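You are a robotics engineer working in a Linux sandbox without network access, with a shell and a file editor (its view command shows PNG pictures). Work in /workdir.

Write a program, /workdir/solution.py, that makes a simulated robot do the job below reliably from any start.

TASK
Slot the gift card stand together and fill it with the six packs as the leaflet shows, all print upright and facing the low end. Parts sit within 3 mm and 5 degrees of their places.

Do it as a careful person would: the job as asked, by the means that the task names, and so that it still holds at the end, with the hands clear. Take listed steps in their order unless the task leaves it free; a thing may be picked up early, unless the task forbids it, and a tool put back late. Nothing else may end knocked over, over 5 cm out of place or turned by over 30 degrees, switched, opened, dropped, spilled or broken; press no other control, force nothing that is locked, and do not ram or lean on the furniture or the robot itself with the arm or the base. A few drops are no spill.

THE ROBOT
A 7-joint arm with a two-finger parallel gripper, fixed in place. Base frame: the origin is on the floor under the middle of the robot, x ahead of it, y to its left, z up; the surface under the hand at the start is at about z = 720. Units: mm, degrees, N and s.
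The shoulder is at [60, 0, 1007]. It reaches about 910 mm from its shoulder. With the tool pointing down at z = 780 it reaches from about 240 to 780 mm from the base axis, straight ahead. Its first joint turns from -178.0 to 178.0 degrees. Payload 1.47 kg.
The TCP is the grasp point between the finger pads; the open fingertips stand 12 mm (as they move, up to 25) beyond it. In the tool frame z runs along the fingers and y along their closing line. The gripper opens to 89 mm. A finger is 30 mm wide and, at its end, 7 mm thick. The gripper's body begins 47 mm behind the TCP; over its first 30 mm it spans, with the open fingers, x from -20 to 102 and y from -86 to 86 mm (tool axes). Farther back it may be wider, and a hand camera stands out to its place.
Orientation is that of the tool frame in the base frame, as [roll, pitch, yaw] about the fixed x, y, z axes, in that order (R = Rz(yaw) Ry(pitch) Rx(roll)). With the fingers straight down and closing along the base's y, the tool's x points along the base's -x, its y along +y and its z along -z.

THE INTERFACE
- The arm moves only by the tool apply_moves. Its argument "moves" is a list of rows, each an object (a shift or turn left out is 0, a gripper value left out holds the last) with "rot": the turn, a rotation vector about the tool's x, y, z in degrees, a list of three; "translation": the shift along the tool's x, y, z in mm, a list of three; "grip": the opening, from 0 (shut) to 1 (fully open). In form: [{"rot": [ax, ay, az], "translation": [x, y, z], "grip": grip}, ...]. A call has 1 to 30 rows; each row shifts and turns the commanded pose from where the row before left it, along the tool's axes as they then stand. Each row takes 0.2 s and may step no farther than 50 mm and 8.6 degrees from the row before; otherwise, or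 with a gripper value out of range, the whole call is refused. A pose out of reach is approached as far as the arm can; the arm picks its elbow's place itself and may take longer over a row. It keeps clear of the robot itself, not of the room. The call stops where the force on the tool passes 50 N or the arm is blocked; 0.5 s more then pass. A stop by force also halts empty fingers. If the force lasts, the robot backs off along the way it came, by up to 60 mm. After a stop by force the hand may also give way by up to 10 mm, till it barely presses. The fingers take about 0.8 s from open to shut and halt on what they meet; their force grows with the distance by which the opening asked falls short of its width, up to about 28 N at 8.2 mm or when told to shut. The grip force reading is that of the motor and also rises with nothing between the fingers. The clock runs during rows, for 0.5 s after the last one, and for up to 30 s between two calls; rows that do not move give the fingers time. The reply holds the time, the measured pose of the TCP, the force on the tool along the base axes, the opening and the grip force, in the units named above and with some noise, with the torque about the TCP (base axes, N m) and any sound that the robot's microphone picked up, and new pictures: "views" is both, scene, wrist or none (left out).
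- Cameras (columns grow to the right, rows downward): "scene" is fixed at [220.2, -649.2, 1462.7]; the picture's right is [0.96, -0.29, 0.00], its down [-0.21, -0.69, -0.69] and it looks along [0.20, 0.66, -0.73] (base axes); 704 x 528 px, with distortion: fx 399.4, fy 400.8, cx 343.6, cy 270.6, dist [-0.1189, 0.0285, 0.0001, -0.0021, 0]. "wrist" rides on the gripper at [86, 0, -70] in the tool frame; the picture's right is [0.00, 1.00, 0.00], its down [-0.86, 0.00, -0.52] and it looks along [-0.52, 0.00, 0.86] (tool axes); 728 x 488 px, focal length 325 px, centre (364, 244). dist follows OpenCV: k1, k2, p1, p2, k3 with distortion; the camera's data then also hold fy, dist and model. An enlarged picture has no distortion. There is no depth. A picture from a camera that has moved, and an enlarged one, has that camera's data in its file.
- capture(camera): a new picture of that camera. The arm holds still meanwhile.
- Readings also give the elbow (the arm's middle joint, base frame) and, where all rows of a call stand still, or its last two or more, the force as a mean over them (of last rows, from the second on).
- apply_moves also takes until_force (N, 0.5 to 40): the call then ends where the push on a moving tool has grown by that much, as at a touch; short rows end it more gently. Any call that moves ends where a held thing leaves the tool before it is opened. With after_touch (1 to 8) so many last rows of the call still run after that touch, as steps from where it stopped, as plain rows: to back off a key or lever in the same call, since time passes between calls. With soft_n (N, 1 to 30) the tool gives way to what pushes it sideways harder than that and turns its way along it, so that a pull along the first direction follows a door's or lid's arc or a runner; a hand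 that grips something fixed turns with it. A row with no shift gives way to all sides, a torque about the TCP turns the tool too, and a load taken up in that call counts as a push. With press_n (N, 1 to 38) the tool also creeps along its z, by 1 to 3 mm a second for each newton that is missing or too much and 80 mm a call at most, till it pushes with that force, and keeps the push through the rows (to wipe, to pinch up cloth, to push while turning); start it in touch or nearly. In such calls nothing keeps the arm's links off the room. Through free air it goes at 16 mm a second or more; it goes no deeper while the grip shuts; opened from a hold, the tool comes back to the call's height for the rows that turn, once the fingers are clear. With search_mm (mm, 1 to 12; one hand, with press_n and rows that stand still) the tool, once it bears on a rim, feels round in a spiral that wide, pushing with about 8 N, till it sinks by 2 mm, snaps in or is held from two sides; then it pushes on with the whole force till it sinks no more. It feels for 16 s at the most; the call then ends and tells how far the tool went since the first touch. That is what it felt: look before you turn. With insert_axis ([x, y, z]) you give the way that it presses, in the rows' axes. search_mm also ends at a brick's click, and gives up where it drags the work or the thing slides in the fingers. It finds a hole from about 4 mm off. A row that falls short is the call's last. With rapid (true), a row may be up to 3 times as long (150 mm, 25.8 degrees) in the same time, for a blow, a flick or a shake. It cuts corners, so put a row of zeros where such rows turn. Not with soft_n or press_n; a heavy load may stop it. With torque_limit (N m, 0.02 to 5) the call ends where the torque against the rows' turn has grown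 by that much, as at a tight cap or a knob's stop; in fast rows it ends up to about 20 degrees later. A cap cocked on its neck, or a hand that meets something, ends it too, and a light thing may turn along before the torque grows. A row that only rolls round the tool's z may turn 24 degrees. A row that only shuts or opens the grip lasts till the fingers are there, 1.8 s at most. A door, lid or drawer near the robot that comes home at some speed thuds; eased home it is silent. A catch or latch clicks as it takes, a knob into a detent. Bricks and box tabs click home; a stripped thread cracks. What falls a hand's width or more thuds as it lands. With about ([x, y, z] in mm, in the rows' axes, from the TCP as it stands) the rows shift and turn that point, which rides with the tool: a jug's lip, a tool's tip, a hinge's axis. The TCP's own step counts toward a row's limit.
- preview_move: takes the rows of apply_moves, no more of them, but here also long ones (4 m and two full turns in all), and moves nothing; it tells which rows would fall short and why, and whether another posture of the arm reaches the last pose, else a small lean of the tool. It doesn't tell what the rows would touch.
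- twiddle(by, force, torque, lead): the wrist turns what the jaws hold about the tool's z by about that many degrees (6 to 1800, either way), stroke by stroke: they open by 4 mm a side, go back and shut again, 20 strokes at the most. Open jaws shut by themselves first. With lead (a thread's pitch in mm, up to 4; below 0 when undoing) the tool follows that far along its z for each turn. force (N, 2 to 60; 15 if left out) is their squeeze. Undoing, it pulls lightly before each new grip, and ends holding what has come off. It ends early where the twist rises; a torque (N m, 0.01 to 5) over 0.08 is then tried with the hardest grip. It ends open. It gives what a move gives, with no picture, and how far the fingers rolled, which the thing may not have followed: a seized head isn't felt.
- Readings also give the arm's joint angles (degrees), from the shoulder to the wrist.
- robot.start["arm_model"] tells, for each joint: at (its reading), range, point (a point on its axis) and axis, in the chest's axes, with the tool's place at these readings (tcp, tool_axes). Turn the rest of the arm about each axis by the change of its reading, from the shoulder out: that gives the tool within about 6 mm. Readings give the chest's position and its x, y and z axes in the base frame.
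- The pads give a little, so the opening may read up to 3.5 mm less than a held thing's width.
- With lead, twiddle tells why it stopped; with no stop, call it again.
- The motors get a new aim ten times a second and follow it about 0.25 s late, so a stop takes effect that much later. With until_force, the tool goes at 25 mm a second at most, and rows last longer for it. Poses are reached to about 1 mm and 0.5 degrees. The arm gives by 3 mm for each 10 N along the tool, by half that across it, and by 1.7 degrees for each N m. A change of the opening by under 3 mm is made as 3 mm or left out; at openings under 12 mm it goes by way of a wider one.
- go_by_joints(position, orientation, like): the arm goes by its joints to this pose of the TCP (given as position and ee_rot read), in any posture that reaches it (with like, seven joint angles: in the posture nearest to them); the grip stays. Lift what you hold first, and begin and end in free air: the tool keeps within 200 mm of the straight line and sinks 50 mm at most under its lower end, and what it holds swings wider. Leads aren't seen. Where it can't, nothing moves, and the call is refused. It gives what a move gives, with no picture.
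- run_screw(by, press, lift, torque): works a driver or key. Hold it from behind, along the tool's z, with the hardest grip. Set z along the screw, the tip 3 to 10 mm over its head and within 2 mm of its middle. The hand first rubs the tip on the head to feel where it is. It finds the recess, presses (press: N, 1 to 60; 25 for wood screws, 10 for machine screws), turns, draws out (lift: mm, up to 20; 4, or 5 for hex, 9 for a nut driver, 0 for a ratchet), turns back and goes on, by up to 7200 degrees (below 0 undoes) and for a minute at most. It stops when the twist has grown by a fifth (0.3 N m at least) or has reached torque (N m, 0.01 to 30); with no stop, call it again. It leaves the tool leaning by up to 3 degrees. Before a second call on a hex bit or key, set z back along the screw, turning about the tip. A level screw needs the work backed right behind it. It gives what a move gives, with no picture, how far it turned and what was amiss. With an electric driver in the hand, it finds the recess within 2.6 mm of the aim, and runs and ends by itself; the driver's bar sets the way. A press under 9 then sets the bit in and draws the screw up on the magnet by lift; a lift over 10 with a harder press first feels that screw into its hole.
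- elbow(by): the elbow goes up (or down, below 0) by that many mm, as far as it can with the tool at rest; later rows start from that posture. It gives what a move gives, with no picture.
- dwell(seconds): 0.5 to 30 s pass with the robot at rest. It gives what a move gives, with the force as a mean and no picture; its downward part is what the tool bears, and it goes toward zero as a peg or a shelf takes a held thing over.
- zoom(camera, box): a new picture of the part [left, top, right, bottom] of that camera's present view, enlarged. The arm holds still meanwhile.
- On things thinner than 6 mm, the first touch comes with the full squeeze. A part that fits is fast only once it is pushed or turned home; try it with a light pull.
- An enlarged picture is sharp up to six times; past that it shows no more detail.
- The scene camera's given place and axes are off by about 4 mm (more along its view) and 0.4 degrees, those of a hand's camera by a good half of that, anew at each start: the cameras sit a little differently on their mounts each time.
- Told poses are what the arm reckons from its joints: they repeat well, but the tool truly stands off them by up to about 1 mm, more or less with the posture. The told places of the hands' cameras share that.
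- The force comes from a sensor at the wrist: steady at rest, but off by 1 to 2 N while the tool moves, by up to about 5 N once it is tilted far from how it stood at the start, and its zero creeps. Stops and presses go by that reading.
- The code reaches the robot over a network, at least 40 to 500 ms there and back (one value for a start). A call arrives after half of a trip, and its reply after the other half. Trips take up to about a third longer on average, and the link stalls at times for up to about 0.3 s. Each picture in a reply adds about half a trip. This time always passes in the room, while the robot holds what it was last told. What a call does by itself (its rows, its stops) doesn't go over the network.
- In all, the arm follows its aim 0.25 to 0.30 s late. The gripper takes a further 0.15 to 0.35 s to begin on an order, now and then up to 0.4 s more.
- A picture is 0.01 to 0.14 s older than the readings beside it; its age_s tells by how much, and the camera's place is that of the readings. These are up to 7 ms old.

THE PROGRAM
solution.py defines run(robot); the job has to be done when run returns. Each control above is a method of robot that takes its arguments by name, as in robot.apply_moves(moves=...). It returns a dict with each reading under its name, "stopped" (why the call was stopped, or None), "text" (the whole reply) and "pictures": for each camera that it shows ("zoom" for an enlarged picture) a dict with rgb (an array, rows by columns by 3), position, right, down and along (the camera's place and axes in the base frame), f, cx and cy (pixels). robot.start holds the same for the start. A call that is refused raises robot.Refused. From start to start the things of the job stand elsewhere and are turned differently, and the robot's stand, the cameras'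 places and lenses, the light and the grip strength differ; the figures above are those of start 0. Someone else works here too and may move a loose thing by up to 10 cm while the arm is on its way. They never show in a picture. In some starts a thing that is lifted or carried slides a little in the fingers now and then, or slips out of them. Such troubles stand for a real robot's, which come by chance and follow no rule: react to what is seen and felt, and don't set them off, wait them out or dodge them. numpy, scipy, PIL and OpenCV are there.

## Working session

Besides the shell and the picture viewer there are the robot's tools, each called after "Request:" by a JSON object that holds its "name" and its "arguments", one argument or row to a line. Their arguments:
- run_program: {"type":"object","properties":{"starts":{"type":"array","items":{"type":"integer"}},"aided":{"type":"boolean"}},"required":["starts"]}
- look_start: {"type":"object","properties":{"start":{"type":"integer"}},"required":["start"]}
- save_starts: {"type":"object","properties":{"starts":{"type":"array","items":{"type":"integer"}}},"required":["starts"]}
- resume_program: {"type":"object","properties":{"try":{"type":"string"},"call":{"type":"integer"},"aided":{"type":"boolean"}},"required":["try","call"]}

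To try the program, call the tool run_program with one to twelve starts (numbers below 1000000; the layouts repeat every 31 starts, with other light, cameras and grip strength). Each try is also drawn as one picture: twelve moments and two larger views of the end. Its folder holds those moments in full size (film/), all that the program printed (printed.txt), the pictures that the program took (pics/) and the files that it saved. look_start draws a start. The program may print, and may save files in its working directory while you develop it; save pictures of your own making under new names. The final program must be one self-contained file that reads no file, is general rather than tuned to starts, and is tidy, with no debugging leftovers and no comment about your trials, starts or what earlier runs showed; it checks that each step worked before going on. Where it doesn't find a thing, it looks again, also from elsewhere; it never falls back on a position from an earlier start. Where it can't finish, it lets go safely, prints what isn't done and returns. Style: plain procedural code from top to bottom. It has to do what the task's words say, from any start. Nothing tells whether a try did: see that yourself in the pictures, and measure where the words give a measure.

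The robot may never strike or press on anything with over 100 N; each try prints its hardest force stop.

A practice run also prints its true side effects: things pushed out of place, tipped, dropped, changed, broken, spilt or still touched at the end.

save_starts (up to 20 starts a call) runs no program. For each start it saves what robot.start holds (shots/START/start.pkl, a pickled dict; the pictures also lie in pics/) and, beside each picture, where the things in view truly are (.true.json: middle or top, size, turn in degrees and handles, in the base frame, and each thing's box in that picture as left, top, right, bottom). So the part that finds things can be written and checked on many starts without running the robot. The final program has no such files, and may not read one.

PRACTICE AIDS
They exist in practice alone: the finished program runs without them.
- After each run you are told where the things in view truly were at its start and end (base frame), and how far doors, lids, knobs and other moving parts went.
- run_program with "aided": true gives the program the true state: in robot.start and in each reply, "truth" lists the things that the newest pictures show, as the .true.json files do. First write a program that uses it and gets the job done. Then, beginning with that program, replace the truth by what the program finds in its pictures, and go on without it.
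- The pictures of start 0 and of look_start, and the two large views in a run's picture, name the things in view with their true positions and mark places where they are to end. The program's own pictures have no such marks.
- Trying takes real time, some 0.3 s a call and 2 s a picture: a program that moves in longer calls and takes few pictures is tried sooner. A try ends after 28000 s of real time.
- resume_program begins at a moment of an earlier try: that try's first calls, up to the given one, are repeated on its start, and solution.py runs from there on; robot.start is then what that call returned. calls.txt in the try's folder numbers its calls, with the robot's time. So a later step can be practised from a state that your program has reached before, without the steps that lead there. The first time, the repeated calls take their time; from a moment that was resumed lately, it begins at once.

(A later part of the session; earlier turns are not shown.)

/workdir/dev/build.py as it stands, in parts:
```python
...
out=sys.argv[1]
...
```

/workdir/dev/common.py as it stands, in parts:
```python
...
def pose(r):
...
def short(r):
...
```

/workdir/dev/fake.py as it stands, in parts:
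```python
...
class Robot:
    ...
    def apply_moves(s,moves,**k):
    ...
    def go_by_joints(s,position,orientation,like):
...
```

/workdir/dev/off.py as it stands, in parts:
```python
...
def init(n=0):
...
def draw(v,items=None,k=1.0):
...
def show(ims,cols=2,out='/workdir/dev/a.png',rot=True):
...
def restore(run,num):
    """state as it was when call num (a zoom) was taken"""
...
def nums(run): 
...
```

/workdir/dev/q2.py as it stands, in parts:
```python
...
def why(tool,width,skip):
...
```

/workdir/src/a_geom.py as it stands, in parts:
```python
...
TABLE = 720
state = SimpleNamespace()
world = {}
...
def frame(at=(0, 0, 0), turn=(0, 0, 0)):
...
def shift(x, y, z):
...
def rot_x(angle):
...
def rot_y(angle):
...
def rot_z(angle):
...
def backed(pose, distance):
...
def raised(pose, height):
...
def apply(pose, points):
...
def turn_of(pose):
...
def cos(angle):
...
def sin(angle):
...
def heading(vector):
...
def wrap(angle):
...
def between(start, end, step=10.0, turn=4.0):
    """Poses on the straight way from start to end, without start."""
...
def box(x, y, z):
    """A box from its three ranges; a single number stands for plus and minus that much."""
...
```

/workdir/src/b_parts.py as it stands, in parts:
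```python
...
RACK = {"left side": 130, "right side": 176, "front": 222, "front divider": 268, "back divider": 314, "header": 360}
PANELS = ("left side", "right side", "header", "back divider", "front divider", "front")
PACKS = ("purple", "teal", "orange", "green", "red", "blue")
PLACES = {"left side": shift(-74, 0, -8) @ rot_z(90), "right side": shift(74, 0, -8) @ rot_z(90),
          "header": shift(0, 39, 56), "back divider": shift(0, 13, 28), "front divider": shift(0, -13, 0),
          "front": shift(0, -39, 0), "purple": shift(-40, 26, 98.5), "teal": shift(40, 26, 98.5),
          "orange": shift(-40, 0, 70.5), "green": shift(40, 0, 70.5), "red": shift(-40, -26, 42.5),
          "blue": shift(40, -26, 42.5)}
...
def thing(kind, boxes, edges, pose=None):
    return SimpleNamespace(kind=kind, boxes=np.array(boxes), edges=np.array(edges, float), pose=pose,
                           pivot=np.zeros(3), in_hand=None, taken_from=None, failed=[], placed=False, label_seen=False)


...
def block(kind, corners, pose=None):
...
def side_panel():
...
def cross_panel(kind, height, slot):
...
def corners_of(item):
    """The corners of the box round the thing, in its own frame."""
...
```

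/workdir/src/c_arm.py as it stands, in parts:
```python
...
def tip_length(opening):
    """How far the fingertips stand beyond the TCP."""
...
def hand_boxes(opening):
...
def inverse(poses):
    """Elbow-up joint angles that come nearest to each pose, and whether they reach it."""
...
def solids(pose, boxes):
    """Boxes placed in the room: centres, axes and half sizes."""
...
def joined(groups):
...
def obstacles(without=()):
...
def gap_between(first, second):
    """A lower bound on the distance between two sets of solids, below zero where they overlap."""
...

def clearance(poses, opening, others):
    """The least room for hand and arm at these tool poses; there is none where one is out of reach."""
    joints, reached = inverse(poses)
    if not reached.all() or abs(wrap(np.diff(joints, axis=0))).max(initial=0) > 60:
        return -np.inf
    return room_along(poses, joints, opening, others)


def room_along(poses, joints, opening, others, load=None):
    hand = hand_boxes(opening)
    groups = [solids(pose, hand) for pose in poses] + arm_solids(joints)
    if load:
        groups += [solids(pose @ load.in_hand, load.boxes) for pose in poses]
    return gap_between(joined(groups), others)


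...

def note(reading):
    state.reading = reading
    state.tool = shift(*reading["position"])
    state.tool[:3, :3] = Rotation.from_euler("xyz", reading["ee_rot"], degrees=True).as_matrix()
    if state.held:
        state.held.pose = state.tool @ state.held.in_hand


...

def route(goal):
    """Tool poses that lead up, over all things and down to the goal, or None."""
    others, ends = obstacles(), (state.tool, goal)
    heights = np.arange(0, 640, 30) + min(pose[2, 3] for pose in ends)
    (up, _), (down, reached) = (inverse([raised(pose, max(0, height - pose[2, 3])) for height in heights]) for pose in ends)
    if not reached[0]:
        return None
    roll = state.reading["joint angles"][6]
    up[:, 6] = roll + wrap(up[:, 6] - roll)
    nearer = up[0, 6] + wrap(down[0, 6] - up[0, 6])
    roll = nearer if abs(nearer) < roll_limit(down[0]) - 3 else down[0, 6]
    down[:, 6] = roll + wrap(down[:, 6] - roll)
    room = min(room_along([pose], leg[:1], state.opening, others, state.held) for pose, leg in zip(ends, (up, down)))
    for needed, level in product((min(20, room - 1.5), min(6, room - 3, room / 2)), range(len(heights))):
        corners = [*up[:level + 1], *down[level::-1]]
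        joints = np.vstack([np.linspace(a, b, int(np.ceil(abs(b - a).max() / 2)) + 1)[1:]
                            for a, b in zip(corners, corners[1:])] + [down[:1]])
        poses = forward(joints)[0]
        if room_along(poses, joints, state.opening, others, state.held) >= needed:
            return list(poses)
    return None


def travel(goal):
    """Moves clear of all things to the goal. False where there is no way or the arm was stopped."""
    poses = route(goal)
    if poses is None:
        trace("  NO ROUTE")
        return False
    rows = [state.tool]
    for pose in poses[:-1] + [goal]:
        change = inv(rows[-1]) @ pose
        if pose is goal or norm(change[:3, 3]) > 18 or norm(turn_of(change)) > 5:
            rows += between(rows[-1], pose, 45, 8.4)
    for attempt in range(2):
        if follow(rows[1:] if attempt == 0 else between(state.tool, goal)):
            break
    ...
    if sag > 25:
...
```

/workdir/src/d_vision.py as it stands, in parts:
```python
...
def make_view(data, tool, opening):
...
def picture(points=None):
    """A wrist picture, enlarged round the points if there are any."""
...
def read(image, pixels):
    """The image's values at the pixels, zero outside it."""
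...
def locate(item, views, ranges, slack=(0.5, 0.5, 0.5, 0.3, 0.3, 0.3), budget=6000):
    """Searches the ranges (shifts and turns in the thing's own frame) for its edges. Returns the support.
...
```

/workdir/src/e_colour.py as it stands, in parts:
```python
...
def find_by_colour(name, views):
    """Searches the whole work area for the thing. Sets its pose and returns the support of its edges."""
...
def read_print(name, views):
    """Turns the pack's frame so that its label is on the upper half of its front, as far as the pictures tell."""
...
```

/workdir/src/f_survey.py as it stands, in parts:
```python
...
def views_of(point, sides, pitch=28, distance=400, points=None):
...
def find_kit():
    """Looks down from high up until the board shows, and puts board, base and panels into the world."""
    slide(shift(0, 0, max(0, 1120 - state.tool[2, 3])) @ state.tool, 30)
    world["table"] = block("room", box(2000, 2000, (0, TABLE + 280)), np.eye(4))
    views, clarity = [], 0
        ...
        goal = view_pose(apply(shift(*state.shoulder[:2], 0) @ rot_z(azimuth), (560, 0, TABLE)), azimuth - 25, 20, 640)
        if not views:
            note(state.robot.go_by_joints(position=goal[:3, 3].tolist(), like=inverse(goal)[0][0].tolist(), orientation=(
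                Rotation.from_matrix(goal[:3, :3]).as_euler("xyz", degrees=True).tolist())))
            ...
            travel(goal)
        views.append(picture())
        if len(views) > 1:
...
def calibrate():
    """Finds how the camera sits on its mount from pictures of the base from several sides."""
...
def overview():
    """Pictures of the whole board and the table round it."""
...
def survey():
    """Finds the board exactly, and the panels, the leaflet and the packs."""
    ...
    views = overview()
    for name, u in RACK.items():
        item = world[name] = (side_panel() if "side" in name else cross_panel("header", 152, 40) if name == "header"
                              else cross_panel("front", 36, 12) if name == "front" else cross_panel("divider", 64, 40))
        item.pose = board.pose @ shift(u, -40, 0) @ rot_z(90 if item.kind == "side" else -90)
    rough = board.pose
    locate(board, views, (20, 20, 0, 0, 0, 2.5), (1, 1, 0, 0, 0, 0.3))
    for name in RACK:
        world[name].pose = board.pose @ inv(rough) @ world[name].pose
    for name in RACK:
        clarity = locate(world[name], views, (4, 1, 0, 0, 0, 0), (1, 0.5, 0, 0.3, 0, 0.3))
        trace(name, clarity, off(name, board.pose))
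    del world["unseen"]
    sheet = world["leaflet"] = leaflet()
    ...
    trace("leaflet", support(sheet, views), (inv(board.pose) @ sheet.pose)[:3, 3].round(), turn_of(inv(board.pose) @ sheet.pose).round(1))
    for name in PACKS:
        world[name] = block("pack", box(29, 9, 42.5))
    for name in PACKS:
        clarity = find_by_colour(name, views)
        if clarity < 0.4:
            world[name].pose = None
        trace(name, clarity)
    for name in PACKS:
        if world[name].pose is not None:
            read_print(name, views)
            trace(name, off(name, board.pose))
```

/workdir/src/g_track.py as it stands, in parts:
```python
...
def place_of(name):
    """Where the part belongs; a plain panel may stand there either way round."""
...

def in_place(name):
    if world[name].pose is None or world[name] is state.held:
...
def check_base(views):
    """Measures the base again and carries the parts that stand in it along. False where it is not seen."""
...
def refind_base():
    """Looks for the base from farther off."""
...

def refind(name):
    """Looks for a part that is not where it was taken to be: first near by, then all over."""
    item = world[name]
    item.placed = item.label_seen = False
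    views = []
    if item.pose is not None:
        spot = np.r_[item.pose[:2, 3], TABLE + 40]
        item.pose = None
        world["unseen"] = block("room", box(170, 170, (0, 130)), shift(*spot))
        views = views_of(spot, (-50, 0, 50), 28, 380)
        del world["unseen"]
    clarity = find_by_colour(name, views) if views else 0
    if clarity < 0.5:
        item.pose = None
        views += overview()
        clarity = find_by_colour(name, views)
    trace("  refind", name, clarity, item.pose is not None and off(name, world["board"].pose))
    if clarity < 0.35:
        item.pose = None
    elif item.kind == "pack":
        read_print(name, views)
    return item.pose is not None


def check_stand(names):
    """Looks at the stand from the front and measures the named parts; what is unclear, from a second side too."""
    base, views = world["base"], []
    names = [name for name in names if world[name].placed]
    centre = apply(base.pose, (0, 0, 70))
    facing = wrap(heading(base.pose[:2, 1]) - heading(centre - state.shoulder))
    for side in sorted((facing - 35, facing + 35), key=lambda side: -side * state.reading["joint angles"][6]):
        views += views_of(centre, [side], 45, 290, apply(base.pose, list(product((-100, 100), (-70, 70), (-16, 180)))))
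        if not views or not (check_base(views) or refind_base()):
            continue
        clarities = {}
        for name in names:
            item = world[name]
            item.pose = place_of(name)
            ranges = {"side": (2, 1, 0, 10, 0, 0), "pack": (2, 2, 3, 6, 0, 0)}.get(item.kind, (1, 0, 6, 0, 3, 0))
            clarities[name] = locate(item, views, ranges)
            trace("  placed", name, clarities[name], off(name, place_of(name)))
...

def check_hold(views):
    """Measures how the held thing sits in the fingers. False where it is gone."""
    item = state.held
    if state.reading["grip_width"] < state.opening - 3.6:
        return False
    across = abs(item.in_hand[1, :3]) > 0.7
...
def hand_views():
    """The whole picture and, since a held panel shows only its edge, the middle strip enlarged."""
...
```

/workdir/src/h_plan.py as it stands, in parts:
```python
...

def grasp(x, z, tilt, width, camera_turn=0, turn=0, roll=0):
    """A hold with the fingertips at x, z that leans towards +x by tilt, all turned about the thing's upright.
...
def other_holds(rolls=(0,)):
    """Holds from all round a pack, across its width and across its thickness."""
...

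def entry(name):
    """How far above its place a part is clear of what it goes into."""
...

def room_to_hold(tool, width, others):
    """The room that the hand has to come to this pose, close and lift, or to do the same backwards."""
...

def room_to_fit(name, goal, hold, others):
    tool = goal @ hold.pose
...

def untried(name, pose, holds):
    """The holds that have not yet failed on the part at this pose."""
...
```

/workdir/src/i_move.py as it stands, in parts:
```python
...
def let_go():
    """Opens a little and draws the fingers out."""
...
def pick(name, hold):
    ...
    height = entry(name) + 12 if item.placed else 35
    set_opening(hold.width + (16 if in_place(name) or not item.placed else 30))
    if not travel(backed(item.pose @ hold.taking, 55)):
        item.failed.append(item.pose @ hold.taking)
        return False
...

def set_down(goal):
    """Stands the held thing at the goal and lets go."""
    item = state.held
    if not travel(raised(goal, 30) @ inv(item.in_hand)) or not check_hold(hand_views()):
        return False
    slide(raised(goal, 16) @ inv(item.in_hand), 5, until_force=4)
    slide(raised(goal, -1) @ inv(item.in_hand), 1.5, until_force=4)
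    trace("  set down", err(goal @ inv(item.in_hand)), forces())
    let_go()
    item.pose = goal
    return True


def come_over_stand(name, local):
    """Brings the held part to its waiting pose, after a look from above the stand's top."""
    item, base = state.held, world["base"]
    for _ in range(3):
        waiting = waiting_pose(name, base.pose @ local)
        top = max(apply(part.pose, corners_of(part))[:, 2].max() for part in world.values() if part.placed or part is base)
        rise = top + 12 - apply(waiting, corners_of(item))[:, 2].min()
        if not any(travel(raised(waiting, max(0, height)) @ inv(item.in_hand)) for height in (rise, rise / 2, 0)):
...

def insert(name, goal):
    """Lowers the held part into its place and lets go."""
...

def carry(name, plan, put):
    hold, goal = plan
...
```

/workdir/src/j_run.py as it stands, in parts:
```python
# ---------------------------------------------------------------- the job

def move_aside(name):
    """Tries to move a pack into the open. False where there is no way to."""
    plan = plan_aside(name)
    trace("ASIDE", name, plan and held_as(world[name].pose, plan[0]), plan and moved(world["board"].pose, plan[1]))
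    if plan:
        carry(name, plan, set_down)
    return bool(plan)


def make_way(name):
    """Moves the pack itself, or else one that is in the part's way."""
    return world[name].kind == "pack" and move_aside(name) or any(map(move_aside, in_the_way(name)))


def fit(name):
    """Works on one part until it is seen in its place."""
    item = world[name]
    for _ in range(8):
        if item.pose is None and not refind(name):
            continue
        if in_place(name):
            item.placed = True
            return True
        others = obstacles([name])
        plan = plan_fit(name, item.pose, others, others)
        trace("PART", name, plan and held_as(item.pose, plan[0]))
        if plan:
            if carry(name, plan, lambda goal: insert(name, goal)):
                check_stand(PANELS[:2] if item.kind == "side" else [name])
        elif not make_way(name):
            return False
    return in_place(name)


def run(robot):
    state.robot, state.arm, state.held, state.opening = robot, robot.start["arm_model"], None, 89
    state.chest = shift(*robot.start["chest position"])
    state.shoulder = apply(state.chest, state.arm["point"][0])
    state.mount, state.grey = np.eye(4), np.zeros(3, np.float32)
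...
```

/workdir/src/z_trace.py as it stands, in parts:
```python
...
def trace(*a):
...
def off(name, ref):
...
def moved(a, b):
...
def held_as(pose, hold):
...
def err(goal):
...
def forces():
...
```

View /workdir/dev/a.png

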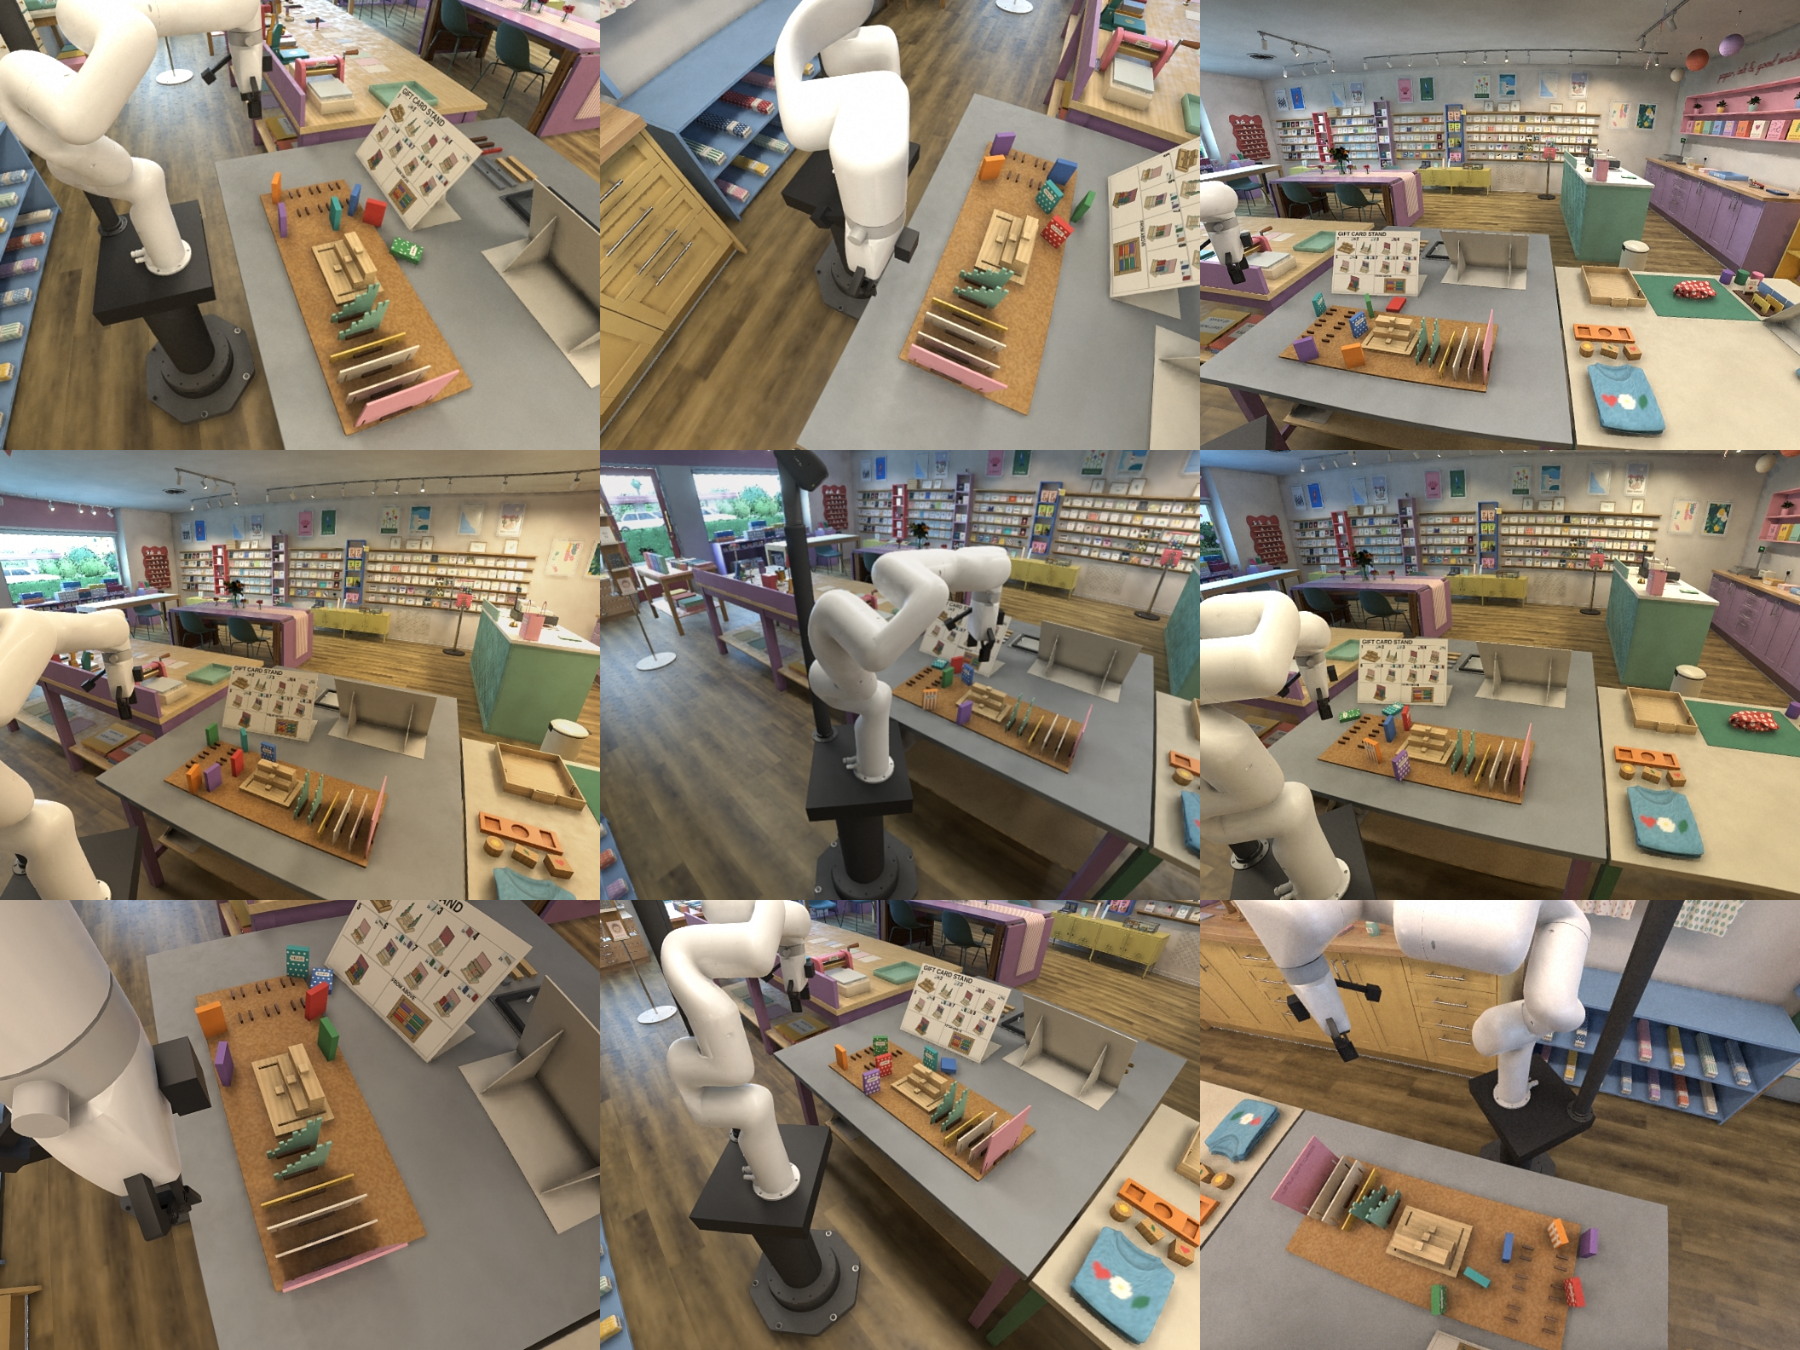

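```bash
cd /workdir/dev && cat > q3.py <<'E'
from q2 import *
init(20); print(state.arm['range'])
N=nums('017_start20'); print([k for k in N if 18<k<32],[k for k in N if 165<k<180])
restore('017_start20',[k for k in N if k>174][0]); it=state.held
st=raised(it.taken_from,35)@inv(it.in_hand); goal=raised(world['board'].pose@shift(-180,20,42.5),30)@inv(it.in_hand)
print(inverse([backed(it.taken_from@inv(it.in_hand),55),st,goal]))
restore('017_start20',300); W=dict(world); ims=[]
for n in [k for k in N if 18<k<32][2:4]:
    v=restore('017_start20',n); world.update(W); state.held=None; ims.append(draw(v,[world['blue'],world['leaflet']],1.2))
N=nums('017_start10'); print([k for k in N if 205<k<250])
restore('017_start10',247); name='purple'; it=world[name]; o=obstacles([name]); p=it.pose
R=sorted([(room_to_hold(it.pose@h.taking,h.width,o),k,h) for k,h in enumerate(other_holds((0,7,-7,12,-12,20,-20)))],key=lambda r:-r[0])
for r,k,h in R[:3]: print(round(r,1),why(it.pose@h.taking,h.width+16,name))
for n in ([k for k in N if k<=218][-1],243):
    v=restore('017_start10',n); world['purple'].pose=p; ims.append(draw(v,[world['purple']],1.2))
show(ims,2)
E
python3 q3.py; grep "#174" ../runs/017_start20/log.txt
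```

```text
[[-175.0, 175.0], [-116.0, 118.0], [-175.0, 175.0], [-3.0, 181.0], [-175.0, 175.0], [-95.0, 178.0], [-175.0, 175.0]]
[19, 21, 23, 26, 28, 30] [166, 169, 176]
(array([[ -14.7,  -16.7,    0. ,  151.9,   -0.3,   44.4, -173.1],
       [ -14.8,  -13.8,    0. ,  153.2,   -0.4,   40.2, -173.1],
       [   0.5,    9.9,    0. ,  126.9,    0. ,   43.2, -179.7]]), array([ True,  True,  True]))
[208, 213, 215, 218, 221, 227, 235, 238, 240, 243, 247]
0.8 (np.True_, [44.0, 31.0, 0.0, 116.0, -28.0, 22.0, -141.0], [('board', 3.6), ('front divider', 2.1)])
0.8 (np.True_, [44.0, 31.0, 0.0, 116.0, -28.0, 22.0, 39.0], [('board', 3.6), ('front divider', 2.1)])
0.7 (np.True_, [44.0, 28.0, 0.0, 121.0, -30.0, 20.0, 42.0], [('board', 3.5)])
       #174 apply_moves: out of reach, approached as far as the arm can: row 5 (row 5: joint 3, 7 at its end (1 is at the shoulder); short by 11.0 mm and 2.0 degrees)
```

View /workdir/dev/a.png

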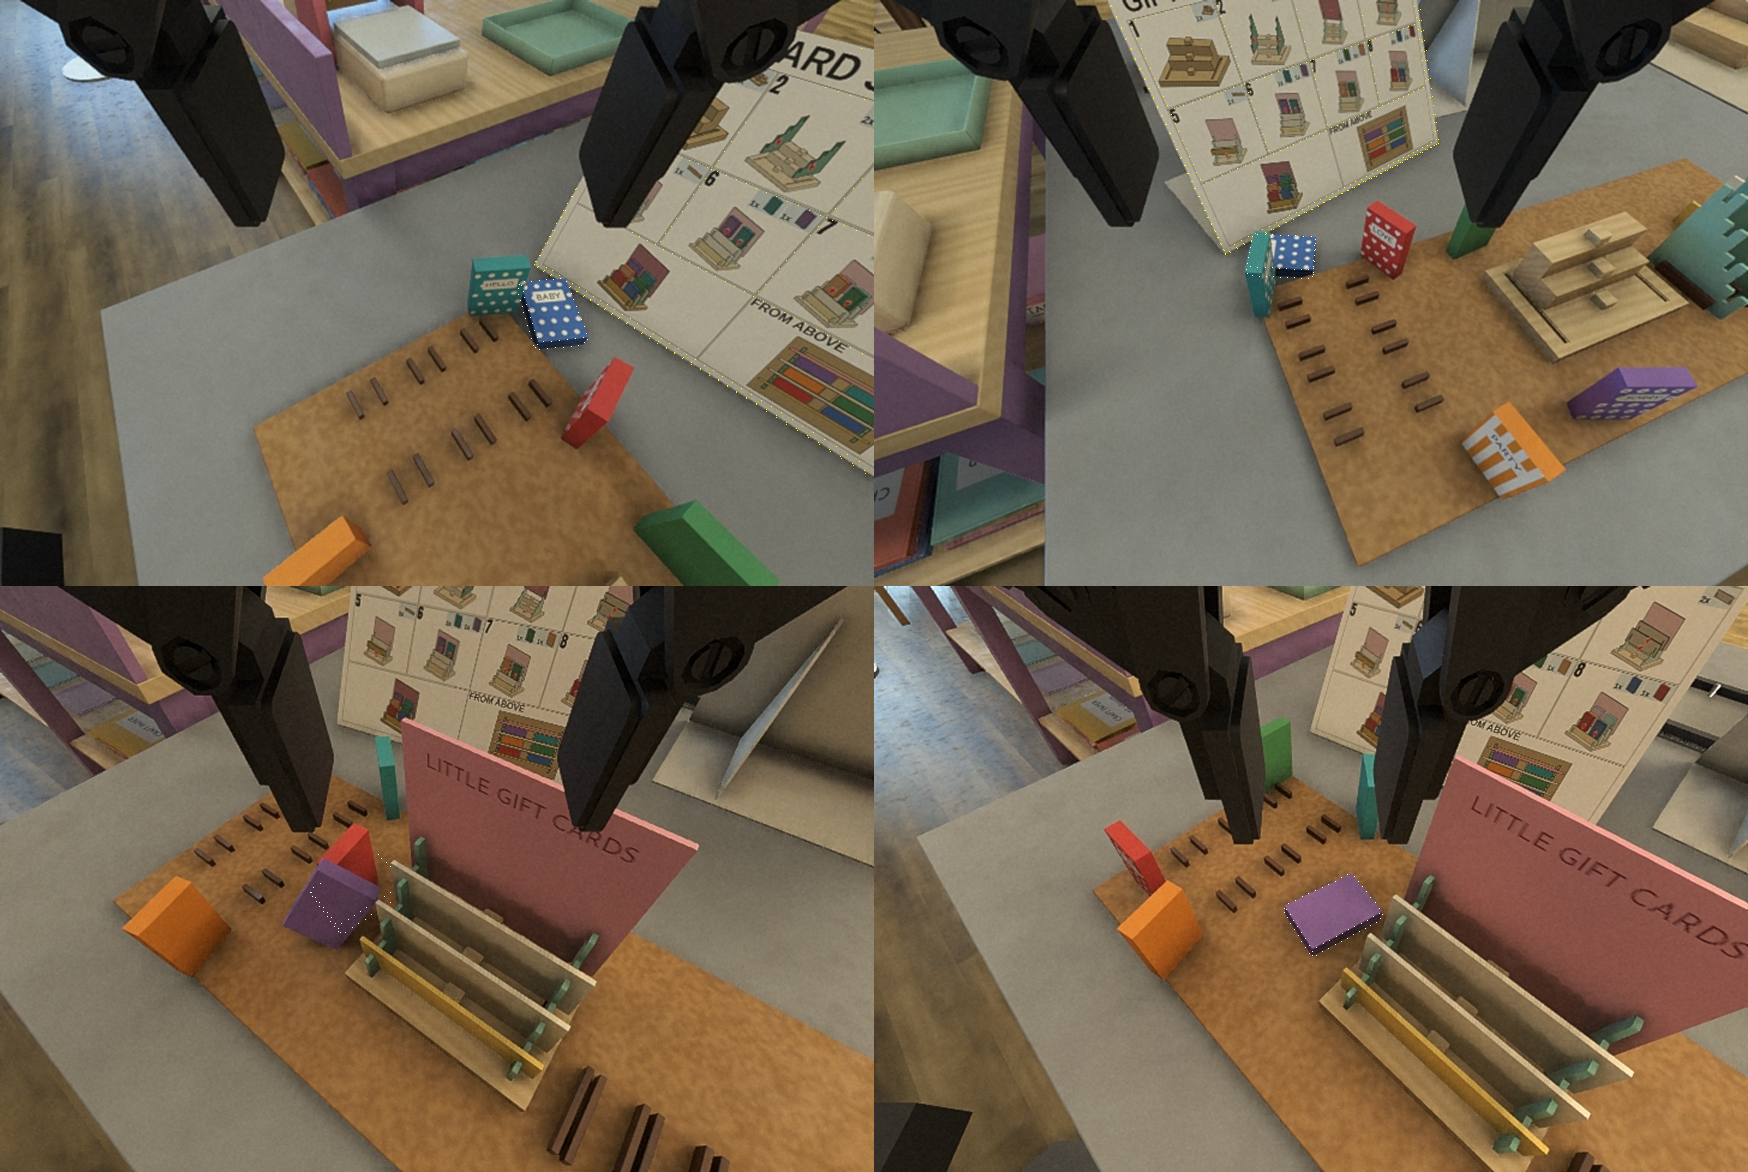

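```bash
cd /workdir && python3 - <<'E'
def sub(f,a,b):
    s=open(f).read(); assert s.count(a)==1,(f,a,s.count(a)); open(f,'w').write(s.replace(a,b))
def cut(f,a,b,new):
    s=open(f).read(); i=s.index(a); j=s.index(b,i) if b else len(s); open(f,'w').write(s[:i]+new+s[j:])
C='src/c_arm.py'
cut(C,"def clearance","def room_along",'''def clearance(poses, opening, others):
    """The least room for hand and arm at these tool poses: none out of reach, and little at the end of the roll."""
    joints, reached = inverse(poses)
    if not reached.all() or abs(wrap(np.diff(joints, axis=0))).max(initial=0) > 60:
        return -np.inf
    return min(room_along(poses, joints, opening, others), 0.9 if abs(joints[:, 6]).max() > 170 else np.inf)


''')
cut(C,"def note","def route",'''def note(reading, aim=None):
    """Takes in a reading. The measured pose scatters round the commanded one, so the aim follows it only in part."""
    state.reading = reading
    state.tool = shift(*reading["position"])
    state.tool[:3, :3] = Rotation.from_euler("xyz", reading["ee_rot"], degrees=True).as_matrix()
    miss = np.eye(4) if aim is None or reading["stopped"] else inv(state.tool) @ aim
    kept = 0.65 if norm(miss[:3, 3]) < 2.5 and norm(turn_of(miss)) < 1 else 0
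    state.aim = state.tool @ frame(kept * miss[:3, 3], kept * turn_of(miss))
    if state.held:
        state.held.pose = state.tool @ state.held.in_hand


def slipped():
    return state.held is not None and state.reading["grip_width"] < state.opening - 3.6


def follow(poses, **options):
    """Takes the tool through the poses, one row each. False where it was stopped or fell short."""
    poses = [state.aim] + list(poses) + list(poses[-1:])
    changes = [inv(a) @ b for a, b in zip(poses, poses[1:])]
    rows = [{"translation": change[:3, 3].tolist(), "rot": turn_of(change).tolist()} for change in changes]
    for first in range(0, len(rows), 30):
        note(state.robot.apply_moves(moves=rows[first:first + 30], **options), poses[:first + 31][-1])
        if state.reading["stopped"]:
            return False
    return norm(state.tool[:3, 3] - poses[-1][:3, 3]) < 6


def slide(goal, step=10.0, **options):
    return follow(between(state.aim, goal, step), **options)


def set_opening(opening):
    note(state.robot.apply_moves(moves=[{"grip": opening / 89}, {}]), state.aim)
    state.opening = opening


def swing_to(goal):
    """Goes by the joints into the plain elbow-up posture at a goal high above the table."""
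    slide(raised(state.tool, max(0, 1120 - state.tool[2, 3])), 30)
    angles = Rotation.from_matrix(goal[:3, :3]).as_euler("xyz", degrees=True)
    try:
        note(state.robot.go_by_joints(position=goal[:3, 3].tolist(), orientation=angles.tolist(),
                                      like=inverse(goal)[0][0].tolist()))
    except state.robot.Refused:
        print("The arm could not change its posture.")


''')
sub(C,'''    poses = route(goal)
    if poses is None:
        trace("  NO ROUTE")
        return False
    rows = [state.tool]
''','''    if slipped():
        return False
    if abs(state.reading["joint angles"][2]) > 110:
        trace("  UNWIND", state.reading["joint angles"])
        swing_to(raised(state.tool, max(0, 1150 - state.tool[2, 3])))
    poses = route(goal)
    if poses is None:
        trace("  NO ROUTE")
        return False
    rows = [state.aim]
''')
sub(C,"else between(state.tool, goal)):","else between(state.aim, goal)):")
F='src/f_survey.py'
sub(F,'''    slide(shift(0, 0, max(0, 1120 - state.tool[2, 3])) @ state.tool, 30)
''','')
cut(F,"        if not views:\n            note(","        views.append(picture())",'''        if not (views and travel(goal)):
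            swing_to(goal)
''')
cut(F,'''    for name in PACKS:
        world[name] = block''',None,'''    for name in PACKS:
        world[name] = block("pack", box(29, 9, 42.5))
    find_packs(PACKS, views)


def find_packs(names, views):
    """Finds those of the packs anew that the pictures do not show where they were."""
    for name in names:
        item = world[name]
        if item.pose is not None and locate(item, views, (3, 3, 2, 2, 2, 3)) < 0.55:
            item.pose = None
    for name in names:
        item = world[name]
        if item.pose is None:
            item.placed = item.label_seen = False
            clarity = find_by_colour(name, views)
            if clarity < 0.4:
                item.pose = None
            trace("  found", name, clarity, item.pose is not None and off(name, world["board"].pose))
    for name in names:
        if world[name].pose is not None and not world[name].label_seen:
            read_print(name, views)


''')
G='src/g_track.py'
cut(G,"def refind(name)","def check_hold",'''def refind(name):
    """Looks all over for a part that is not where it was taken to be, and for the packs that it may have knocked."""
    item = world[name]
    item.placed = False
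    views, last = [], item.pose
    if last is not None:
        spot = np.r_[last[:2, 3], TABLE + 40]
        item.pose = None
        world["unseen"] = block("room", box(170, 170, (0, 130)), shift(*spot))
        views = views_of(spot, (-50, 0, 50), 28, 380)
        del world["unseen"]
    views += overview()
    check_base(views)
    if item.kind != "pack":
        find_panel(name, last, views)
    find_packs([pack for pack in PACKS if not world[pack].placed], views)
    return item.pose is not None


def find_panel(name, last, views):
    """Looks for a panel in its holder, in the stand and where it last was, and else by its colour."""
    item = world[name]
    fits = []
    for pose in (rack_pose(name), place_of(name), last):
        if pose is not None:
            item.pose = pose
            fits.append((locate(item, views, (20, 4, 20, 10, 6, 3), budget=30000), item.pose))
    if max(fit[0] for fit in fits) < 0.6:
        item.pose = None
        fits.append((find_by_colour(name, views), item.pose))
    clarity, item.pose = max(fits, key=lambda fit: fit[0])
    trace("  found", name, [round(float(fit[0]), 2) for fit in fits], off(name, world["board"].pose))
    if clarity < 0.4:
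        item.pose = None


def measure(name, views):
    """Measures a part that was put into the stand. Returns how clearly it shows."""
    item = world[name]
    item.pose = place_of(name)
    ranges = {"side": (2, 1, 0, 12, 0, 0), "pack": (2, 2, 3, 6, 0, 0)}.get(item.kind, (1, 0, 6, 0, 3, 0))
    clarity = locate(item, views, ranges)
    trace("  placed", name, clarity, off(name, place_of(name)))
    return clarity


def check_stand(names):
    """Looks at the stand from the front and measures the named parts; what is unclear, from a second side too."""
    base, views, clarities = world["base"], [], {}
    names = [name for name in names if world[name].placed]
    facing = wrap(heading(base.pose[:2, 1]) - heading(base.pose[:3, 3] - state.shoulder))
    for side in sorted((facing - 35, facing + 35), key=lambda side: -side * state.reading["joint angles"][6]):
        outline = apply(base.pose, list(product((-100, 100), (-70, 70), (-16, 180))))
        views += views_of(outline.mean(0), [side], 45, 290, outline)
        if views and (check_base(views) or refind_base()):
            clarities = {name: measure(name, views) for name in names}
            if all(clarities[name] > 0.5 and in_place(name) for name in names):
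                return
    for name in names:
        if clarities.get(name, 0) < 0.4:
            refind(name)
            world[name].placed = in_place(name)


''')
sub(G,'''    if state.reading["grip_width"] < state.opening - 3.6:
''','''    if slipped():
''')
sub(G,'''def in_place(name):''','''def rack_pose(name):
    return world["board"].pose @ shift(RACK[name], -40, 0) @ rot_z(90 if "side" in name else -90)


def in_place(name):''')
sub(F,'''        item = world[name] = (side_panel()''','''        world[name] = (side_panel()''')
sub(F,'''                              else cross_panel("front"''','''                       else cross_panel("front"''')
sub(F,'''    for name, u in RACK.items():''','''    for name in RACK:''')
sub(F,'''        item.pose = board.pose @ shift(u, -40, 0) @ rot_z(90 if item.kind == "side" else -90)
    rough = board.pose
''','''        world[name].pose = rack_pose(name)
''')
sub(F,"board.pose @ inv(rough) @ world[name].pose","rack_pose(name)")
sub(F,'''        clarity = locate(world[name], views, (4, 1, 0, 0, 0, 0), (1, 0.5, 0, 0.3, 0, 0.3))
        trace(name, clarity, off(name, board.pose))
''','''        locate(world[name], views, (4, 1, 0, 0, 0, 0), (1, 0.5, 0, 0.3, 0, 0.3))
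''')
H='src/h_plan.py'
cut(H,"def grasp","def entry",'''def grasp(x, z, tilt, width, camera_turn=0, axes=np.eye(4), roll=0, spare=16):
    """A hold with the fingertips at x, z of the given axes that leans towards +x by tilt.

    A hand that comes rolled sideways reaches farther, and the thing lines up with the fingers as they close.
    """
    tip = axes @ shift(x, 0, z) @ rot_y(180 + tilt) @ rot_z(camera_turn)
    rolled = tip @ shift(0, 0, -width / 2 * abs(sin(roll))) @ rot_x(roll)
    return SimpleNamespace(pose=backed(tip, tip_length(width)), taking=backed(rolled, tip_length(width)),
                           width=width, opening=min(89, width + spare))


def final_holds(name):
    """Holds that leave room for the hand in the stand, best first."""
    item = world[name]
    top = item.boxes[:, 1, 2].max()
    if item.kind == "pack":
        return [grasp(16 * cos(tilt) - 7, top - 24, tilt, 58, 180, rot_z(-90)) for tilt in (20, 28, 12, 36, 45, 4)]
    if item.kind == "side":
        return [grasp(30, 78, tilt, 4) for tilt in (0, -10, -20)]
    if item.kind == "header":
        return [grasp(x, top - 36, tilt, 4, 180, rot_z(turn))
                for x, tilt in ((38, 15), (38, 25), (30, 11), (0, 18), (-10, 21)) for turn in (0, 180)]
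    return [grasp(78.5 + 16 * cos(tilt), top - 4 - 16 * sin(tilt), tilt, 4, 0, rot_z(turn))
            for turn in (0, 180) for tilt in (62, 55, 48, 40, 30)]


def other_holds(width, spare, depths, rolls):
    """Holds from all round a pack, across its thickness and across its width or its length."""
    axes, half = (rot_z(-90), 42.5) if width == 58 else (rot_y(90) @ rot_z(-90), 29)
    holds = []
    for tilt, camera_turn in product(range(-165, 181, 15), (180, 0)):
        x, z = np.clip([1.5 * sin(tilt), 1.5 * cos(tilt)], -1, 1)
        holds.append(grasp(12 * x, 19 * z, tilt, 18, camera_turn, spare=spare))
        shares = (0, 0.5, -0.5, 0.75, -0.75)[:1 + 2 * len(depths)]
        for share, depth, roll in product(shares, depths, rolls) if abs(z) < 0.5 else product([0], depths, [0]):
            across = np.sign(x) * (16 * abs(cos(tilt)) + 9 - depth) * (abs(x) > 0.5)
            if depth - width * abs(sin(roll)) > 3.5:
                holds.append(grasp(across, (half - 23.5) * z + share * half, tilt, width, camera_turn, axes, roll, spare))
    return holds


''')
cut(H,"def room_to_hold","def room_to_fit",'''def room_to_hold(tool, hold, others):
    """The room that the hand has to come to this pose, close and lift, or to do the same backwards."""
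    if tool[2, 2] > -cos(66):
        return -np.inf
    room = min(gap_between(solids(tool, hand_boxes(opening)), others) for opening in (hold.width, hold.opening))
    poses = [backed(tool, 55), backed(tool, 25), tool, raised(tool, 35)]
    return min(room, clearance(poses, hold.opening, others)) if room > 0.8 else room


''')
cut(H,"def untried",None,'''def is_new(name, tool):
    """Whether this tool pose has not yet been tried in vain on the part."""
    return all(norm((tool - tried)[:3, 3]) > 3 or norm(turn_of(inv(tried) @ tool)) > 3 for tried in world[name].tried)


def plan_fit(name, pose, others, at_stand, margins=(3, 0.8)):
    """The hold and the goal that take the part from this pose straight into its place, or None."""
    place = world["base"].pose @ PLACES[name]
    goals = [place, place @ rot_z(180)] if world[name].kind in ("divider", "front") else [place]
    for margin, hold, goal in product(margins, final_holds(name), goals):
        if (is_new(name, pose @ hold.taking) and room_to_hold(pose @ hold.taking, hold, others) > margin
                and room_to_fit(name, goal, hold, at_stand) > 0.8):
            return hold, goal
    return None


def free_spots(name, shunned):
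    """Places on the board with room round them, away from the shunned points, the handiest first."""
    board = world["board"].pose
    others = obstacles([name])
    standing = obstacles([name, "board"])
    spots = []
    for u, v in product(range(-320, 321, 20), range(-100, 101, 20)):
        pose = board @ shift(u, v, 0)
        if abs(u) > 170 and gap_between(solids(pose, box(36, 36, (2, 90))[None]), others) > 0.5:
            room = gap_between(solids(pose, box(70, 70, (2, 90))[None]), standing)
            room -= sum(max(0, 180 - norm(pose[:2, 3] - point[:2])) for point in shunned)
            reach = norm(pose[:2, 3] - state.shoulder[:2])
            spots.append((abs(reach - 470) + 0.1 * norm(pose[:2, 3] - world[name].pose[:2, 3]) - 4 * room, pose))
    chosen = []
    for _, pose in sorted(spots, key=lambda spot: spot[0]):
        if all(norm(pose[:3, 3] - other[:3, 3]) > 70 for other in chosen):
            chosen.append(pose)
    return chosen[:5]


def usable_holds(name, pose, others, tight=True):
    """The holds that can take a pack at this pose, roomy and upright ones first; tight ones if there are no others."""
    families = [(58, 16, [16], [0]), (58, 9, [16, 12, 8], [0, 7, -7, 12, -12]), (85, 4, [16, 12, 8], [0, 7, -7])]
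    for family in families if tight else families[:1]:
        rooms = [(room_to_hold(pose @ hold.taking, hold, others), hold) for hold in other_holds(*family)]
        rooms.sort(key=lambda entry: 4 * (pose @ entry[1].pose)[2, 2] - min(entry[0], 3))
        holds = [hold for room, hold in rooms if room > 0.8 and is_new(name, pose @ hold.taking)]
        if holds:
            return holds[:60]
    return []


def built(without):
    """The obstacles as they will be once the stand is built, with some extra room round its panels."""
    walls = [solids(place_of(panel), world[panel].boxes + [[-5], [5]]) for panel in PANELS]
    return joined(walls + [obstacles(PANELS + tuple(without))])


def plan_rest(name, pose, holds, spots, others, moves):
    """A hold and a resting pose from which so many more moves take a pack into its place, or None."""
    later = built([name])
    rests = [shift(0, 0, 42.5), shift(0, 0, 9) @ rot_z(180) @ rot_x(-90), shift(0, 0, 9) @ rot_x(90)]
    for rest, spot, yaw in product(rests, spots, (0, 45, -45, 90, -90, 135, -135, 180)):
        goal = spot @ rot_z(yaw) @ rest
        if gap_between(solids(raised(goal, 5), world[name].boxes), others) < 4.5:
            continue
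        hold = next((hold for hold in holds
                     if room_to_hold(goal @ hold.pose, hold, others) > 1 and is_new(name, goal @ hold.pose)), None)
        if hold and (moves == 0 or moves == 1 and plan_fit(name, goal, later, obstacles(PACKS), [3])
                     or moves == 2 and plan_rest(name, goal, usable_holds(name, goal, later, False), spots, later, 1)):
            return hold, goal
    return None


def plan_aside(name, shunned):
    pose, spots, others = world[name].pose, free_spots(name, shunned), obstacles([name])
    holds = usable_holds(name, pose, others)
    return next(filter(None, (plan_rest(name, pose, holds, spots, others, moves) for moves in (1, 2, 0))), None)


def in_the_way(name):
    """The loose packs that keep the hand from the part or from its place, the likeliest first."""
    item = world[name]
    loose = [other for other in PACKS if other != name and not world[other].placed and world[other].pose is not None]
    loose.sort(key=lambda other: min(norm((world[other].pose - pose)[:3, 3]) for pose in (item.pose, place_of(name))))

    def free_without(names):
        others = obstacles([name] + names)
        return usable_holds(name, item.pose, others) if item.kind == "pack" else plan_fit(name, item.pose, others, others)

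    return [other for other in loose[:3] if free_without([other])] or loose[:3] * bool(free_without(loose))


''')
sub('src/b_parts.py',"failed=[]","tried=[]")
I='src/i_move.py'
s=open(I).read().replace("item.failed","item.tried"); open(I,'w').write(s)
sub(I,"hold.width + (16 if in_place(name) or not item.placed else 30)","hold.opening + 18 * (item.placed and item.kind == \"side\")")
cut(I,"def set_down","def come_over",'''def set_down(goal):
    """Stands the held thing at the goal and lets go. Where it lands on a holder's rim, it tries a little to the side."""
    item = state.held
    item.tried.append(goal @ inv(item.in_hand))
    if not travel(raised(goal, 30) @ inv(item.in_hand)) or not check_hold(hand_views()):
        return False
    for side in (0, 1, -1, 2, -2):
        slide(raised(goal @ shift(0, side, 0), 22) @ inv(item.in_hand), 5, until_force=4)
        slide(raised(goal @ shift(0, side, 0), -1) @ inv(item.in_hand), 1.7, until_force=4)
        trace("  set down", err(goal @ inv(item.in_hand)), forces())
        if slipped():
            return False
        if item.pose[2, 3] < goal[2, 3] + 9:
            break
    let_go()
    item.pose = goal
    return True


''')
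cut(I,"def insert","def carry",'''def notch_offset(local):
    """How far the side panels' notches for a cross panel stand off their places, in the base's frame."""
    notch = (local[1, 3], 0, local[2, 3] + 48)
    return np.mean([apply(inv(world["base"].pose) @ world[side].pose, notch) - apply(PLACES[side], notch)
                    for side in PANELS[:2]], 0)[:2]


def slots_meet(poses):
    """Lowers the header step by step. False at the first load, before that can push a side panel over."""
    loads = []
    for pose in poses:
        slide(pose)
        loads.append(np.array([state.reading["contact_force"][2], state.tool[:3, 1] @ state.reading["ft_torque"] / 0.07]))
        if norm(loads[-1] - loads[0]) > 1.6:
            trace("  RIM", len(loads), loads[-1] - loads[0])
            return False
    return True


def sink(name, goal):
    """Lowers the held part from above its place, and feels for the way in where it lands on a rim."""
    item, axes = state.held, world["base"].pose[:3, :3]
    ahead = -1.2 if item.kind == "divider" else 0

    def tool_at(height, x=0, y=0):
        return shift(*axes @ (x, y, height)) @ goal @ inv(item.in_hand)

    def height():
        return item.pose[2, 3] - goal[2, 3]

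    slide(tool_at(entry(name) + 12, 0, ahead), 5, until_force=6)
    slide(tool_at(entry(name) + 2, 0, ahead), 5, until_force=6)
    trace("  hover", err(tool_at(entry(name) + 2, 0, ahead)), forces())
    for x in {"side": [0], "pack": [0], "header": [0, 2.5, -2.5]}.get(item.kind, [0, 3, -3, 6, -6, 9]):
        if x:
            slide(raised(state.aim, 5), 2.5)
            slide(tool_at(height(), x, ahead), 2.5, until_force=6)
        if item.kind == "header" and not (slide(tool_at(45, x), 2.3, until_force=6)
                                          and slots_meet([tool_at(h, x) for h in np.arange(45, 34, -1.5)])):
            continue
        if not ahead or slide(tool_at(22, x, ahead), 2.2, until_force=6):
            low = tool_at(min(17, height()), x)
            follow(between(state.aim, low, 2.3) + between(low, tool_at(0.3, x), 2.3), until_force=6)
        trace("  down", x, err(tool_at(0)), forces())
        if item.kind == "side" and height() > 3 and not slipped():
            note(state.robot.apply_moves(moves=[{}] * 3, press_n=8, search_mm=4, insert_axis=(-state.tool[2, :3]).tolist()))
            trace("  searched", err(tool_at(0)), forces())
        if slipped() or height() < entry(name) / 2 - 9:
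            return


def insert(name, goal):
    """Lowers the held part into its place and lets go."""
    item, base = state.held, world["base"]
    local = inv(base.pose) @ goal
    if not come_over_stand(name, local):
        return False
    for offset in ((0, 0), (0, 0), (1.5, -1.2), (-1.5, 1.2)):
        views = hand_views()
        if not check_hold(views) or not check_base(views[:1]):
            return False
        if item.kind == "header" and not all(measure(side, views[:1]) > 0.3 and in_place(side) for side in PANELS[:2]):
            return False
        if item.kind not in ("side", "pack"):
            offset += notch_offset(local)
        sink(name, base.pose @ shift(*offset, 0) @ local)
        if not check_hold([picture()]):
            return False
        above = (apply(item.pose, corners_of(item)) - apply(base.pose @ local, corners_of(item)))[:, 2].max()
        trace("  above", above)
        if above < {"side": 4, "front": 9, "pack": 12}.get(item.kind, 22):
            let_go()
            item.placed = True
            return True
        slide(raised(state.aim, entry(name) + 14 - item.pose[2, 3] + (base.pose @ local)[2, 3]), 3)
    return False


def recover(name):
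    """Frees the hand after a failed carry: puts the part back, or looks for it where it has slipped out."""
    if not set_down(world[name].taken_from):
        trace("  LOST", name, forces())
        let_go()
        refind(name)


''')
open('src/j_run.py','w').write('''# ---------------------------------------------------------------- the job

def move_aside(name, shunned=()):
    """Tries to move a pack into the open. False where there is no way to."""
    plan = plan_aside(name, shunned)
    trace("ASIDE", name, plan and held_as(world[name].pose, plan[0]), plan and moved(world["board"].pose, plan[1]))
    if plan:
        carry(name, plan, set_down)
    return bool(plan)


def make_way(name):
    """Moves the pack itself, or else one that is in the part's way."""
    if world[name].kind == "pack" and move_aside(name):
        return True
    return any(move_aside(other, [world[name].pose[:3, 3]]) for other in in_the_way(name))


def work_on(name):
    """Takes one step towards getting the part into its place. False where there is none to take."""
    item = world[name]
    if item.pose is None:
        return refind(name) or refind(name)
    others = obstacles([name])
    plan = plan_fit(name, item.pose, others, others)
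    trace("PART", name, plan and held_as(item.pose, plan[0]))
    if not plan:
        return make_way(name)
    if carry(name, plan, lambda goal: insert(name, goal)):
        check_stand([name] if item.kind == "pack" else {name, *PANELS[:2]})
    return True


def missing():
    return [name for name in PANELS + PACKS if not in_place(name)]


def run(robot):
    state.robot, state.arm, state.held, state.opening = robot, robot.start["arm_model"], None, 89
    state.chest = shift(*robot.start["chest position"])
    state.shoulder = apply(state.chest, state.arm["point"][0])
    state.mount, state.grey = np.eye(4), np.zeros(3, np.float32)
    world.clear()
    note(robot.start)
    state.whole_view = make_view(robot.start["pictures"]["wrist"], state.tool, 89)
    if not (find_kit() and calibrate()):
        print("Not done: the stand's base was not found.")
        return
    survey()
    for name in PACKS * 2:
        if world[name].pose is not None and not usable_holds(name, world[name].pose, built(PACKS), False):
            make_way(name)
    for _ in range(60):
        if not missing():
            check_stand(PANELS + PACKS)
        if not missing() or not work_on(missing()[0]):
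            break
    print("Not in place: " + ", ".join(missing()) if missing() else "The stand is built and filled.")


''')
E
grep -n "failed\|state.tool, " src/[a-w]*.py | grep -v "^src/d_\|trace"; bash dev/mk.sh
```

```text
src/c_arm.py:181:    slide(raised(state.tool, max(0, 1120 - state.tool[2, 3])), 30)
src/c_arm.py:192:    others, ends = obstacles(), (state.tool, goal)
src/c_arm.py:219:        swing_to(raised(state.tool, max(0, 1150 - state.tool[2, 3])))
src/i_move.py:30:    slide(backed(state.tool, 45), 5)
src/i_move.py:48:        slide(backed(state.tool, 40))
src/i_move.py:64:    slide(raised(state.tool, height), 5)
src/i_move.py:183:    """Frees the hand after a failed carry: puts the part back, or looks for it where it has slipped out."""
src/j_run.py:45:    state.whole_view = make_view(robot.start["pictures"]["wrist"], state.tool, 89)
1538 solution.py
```

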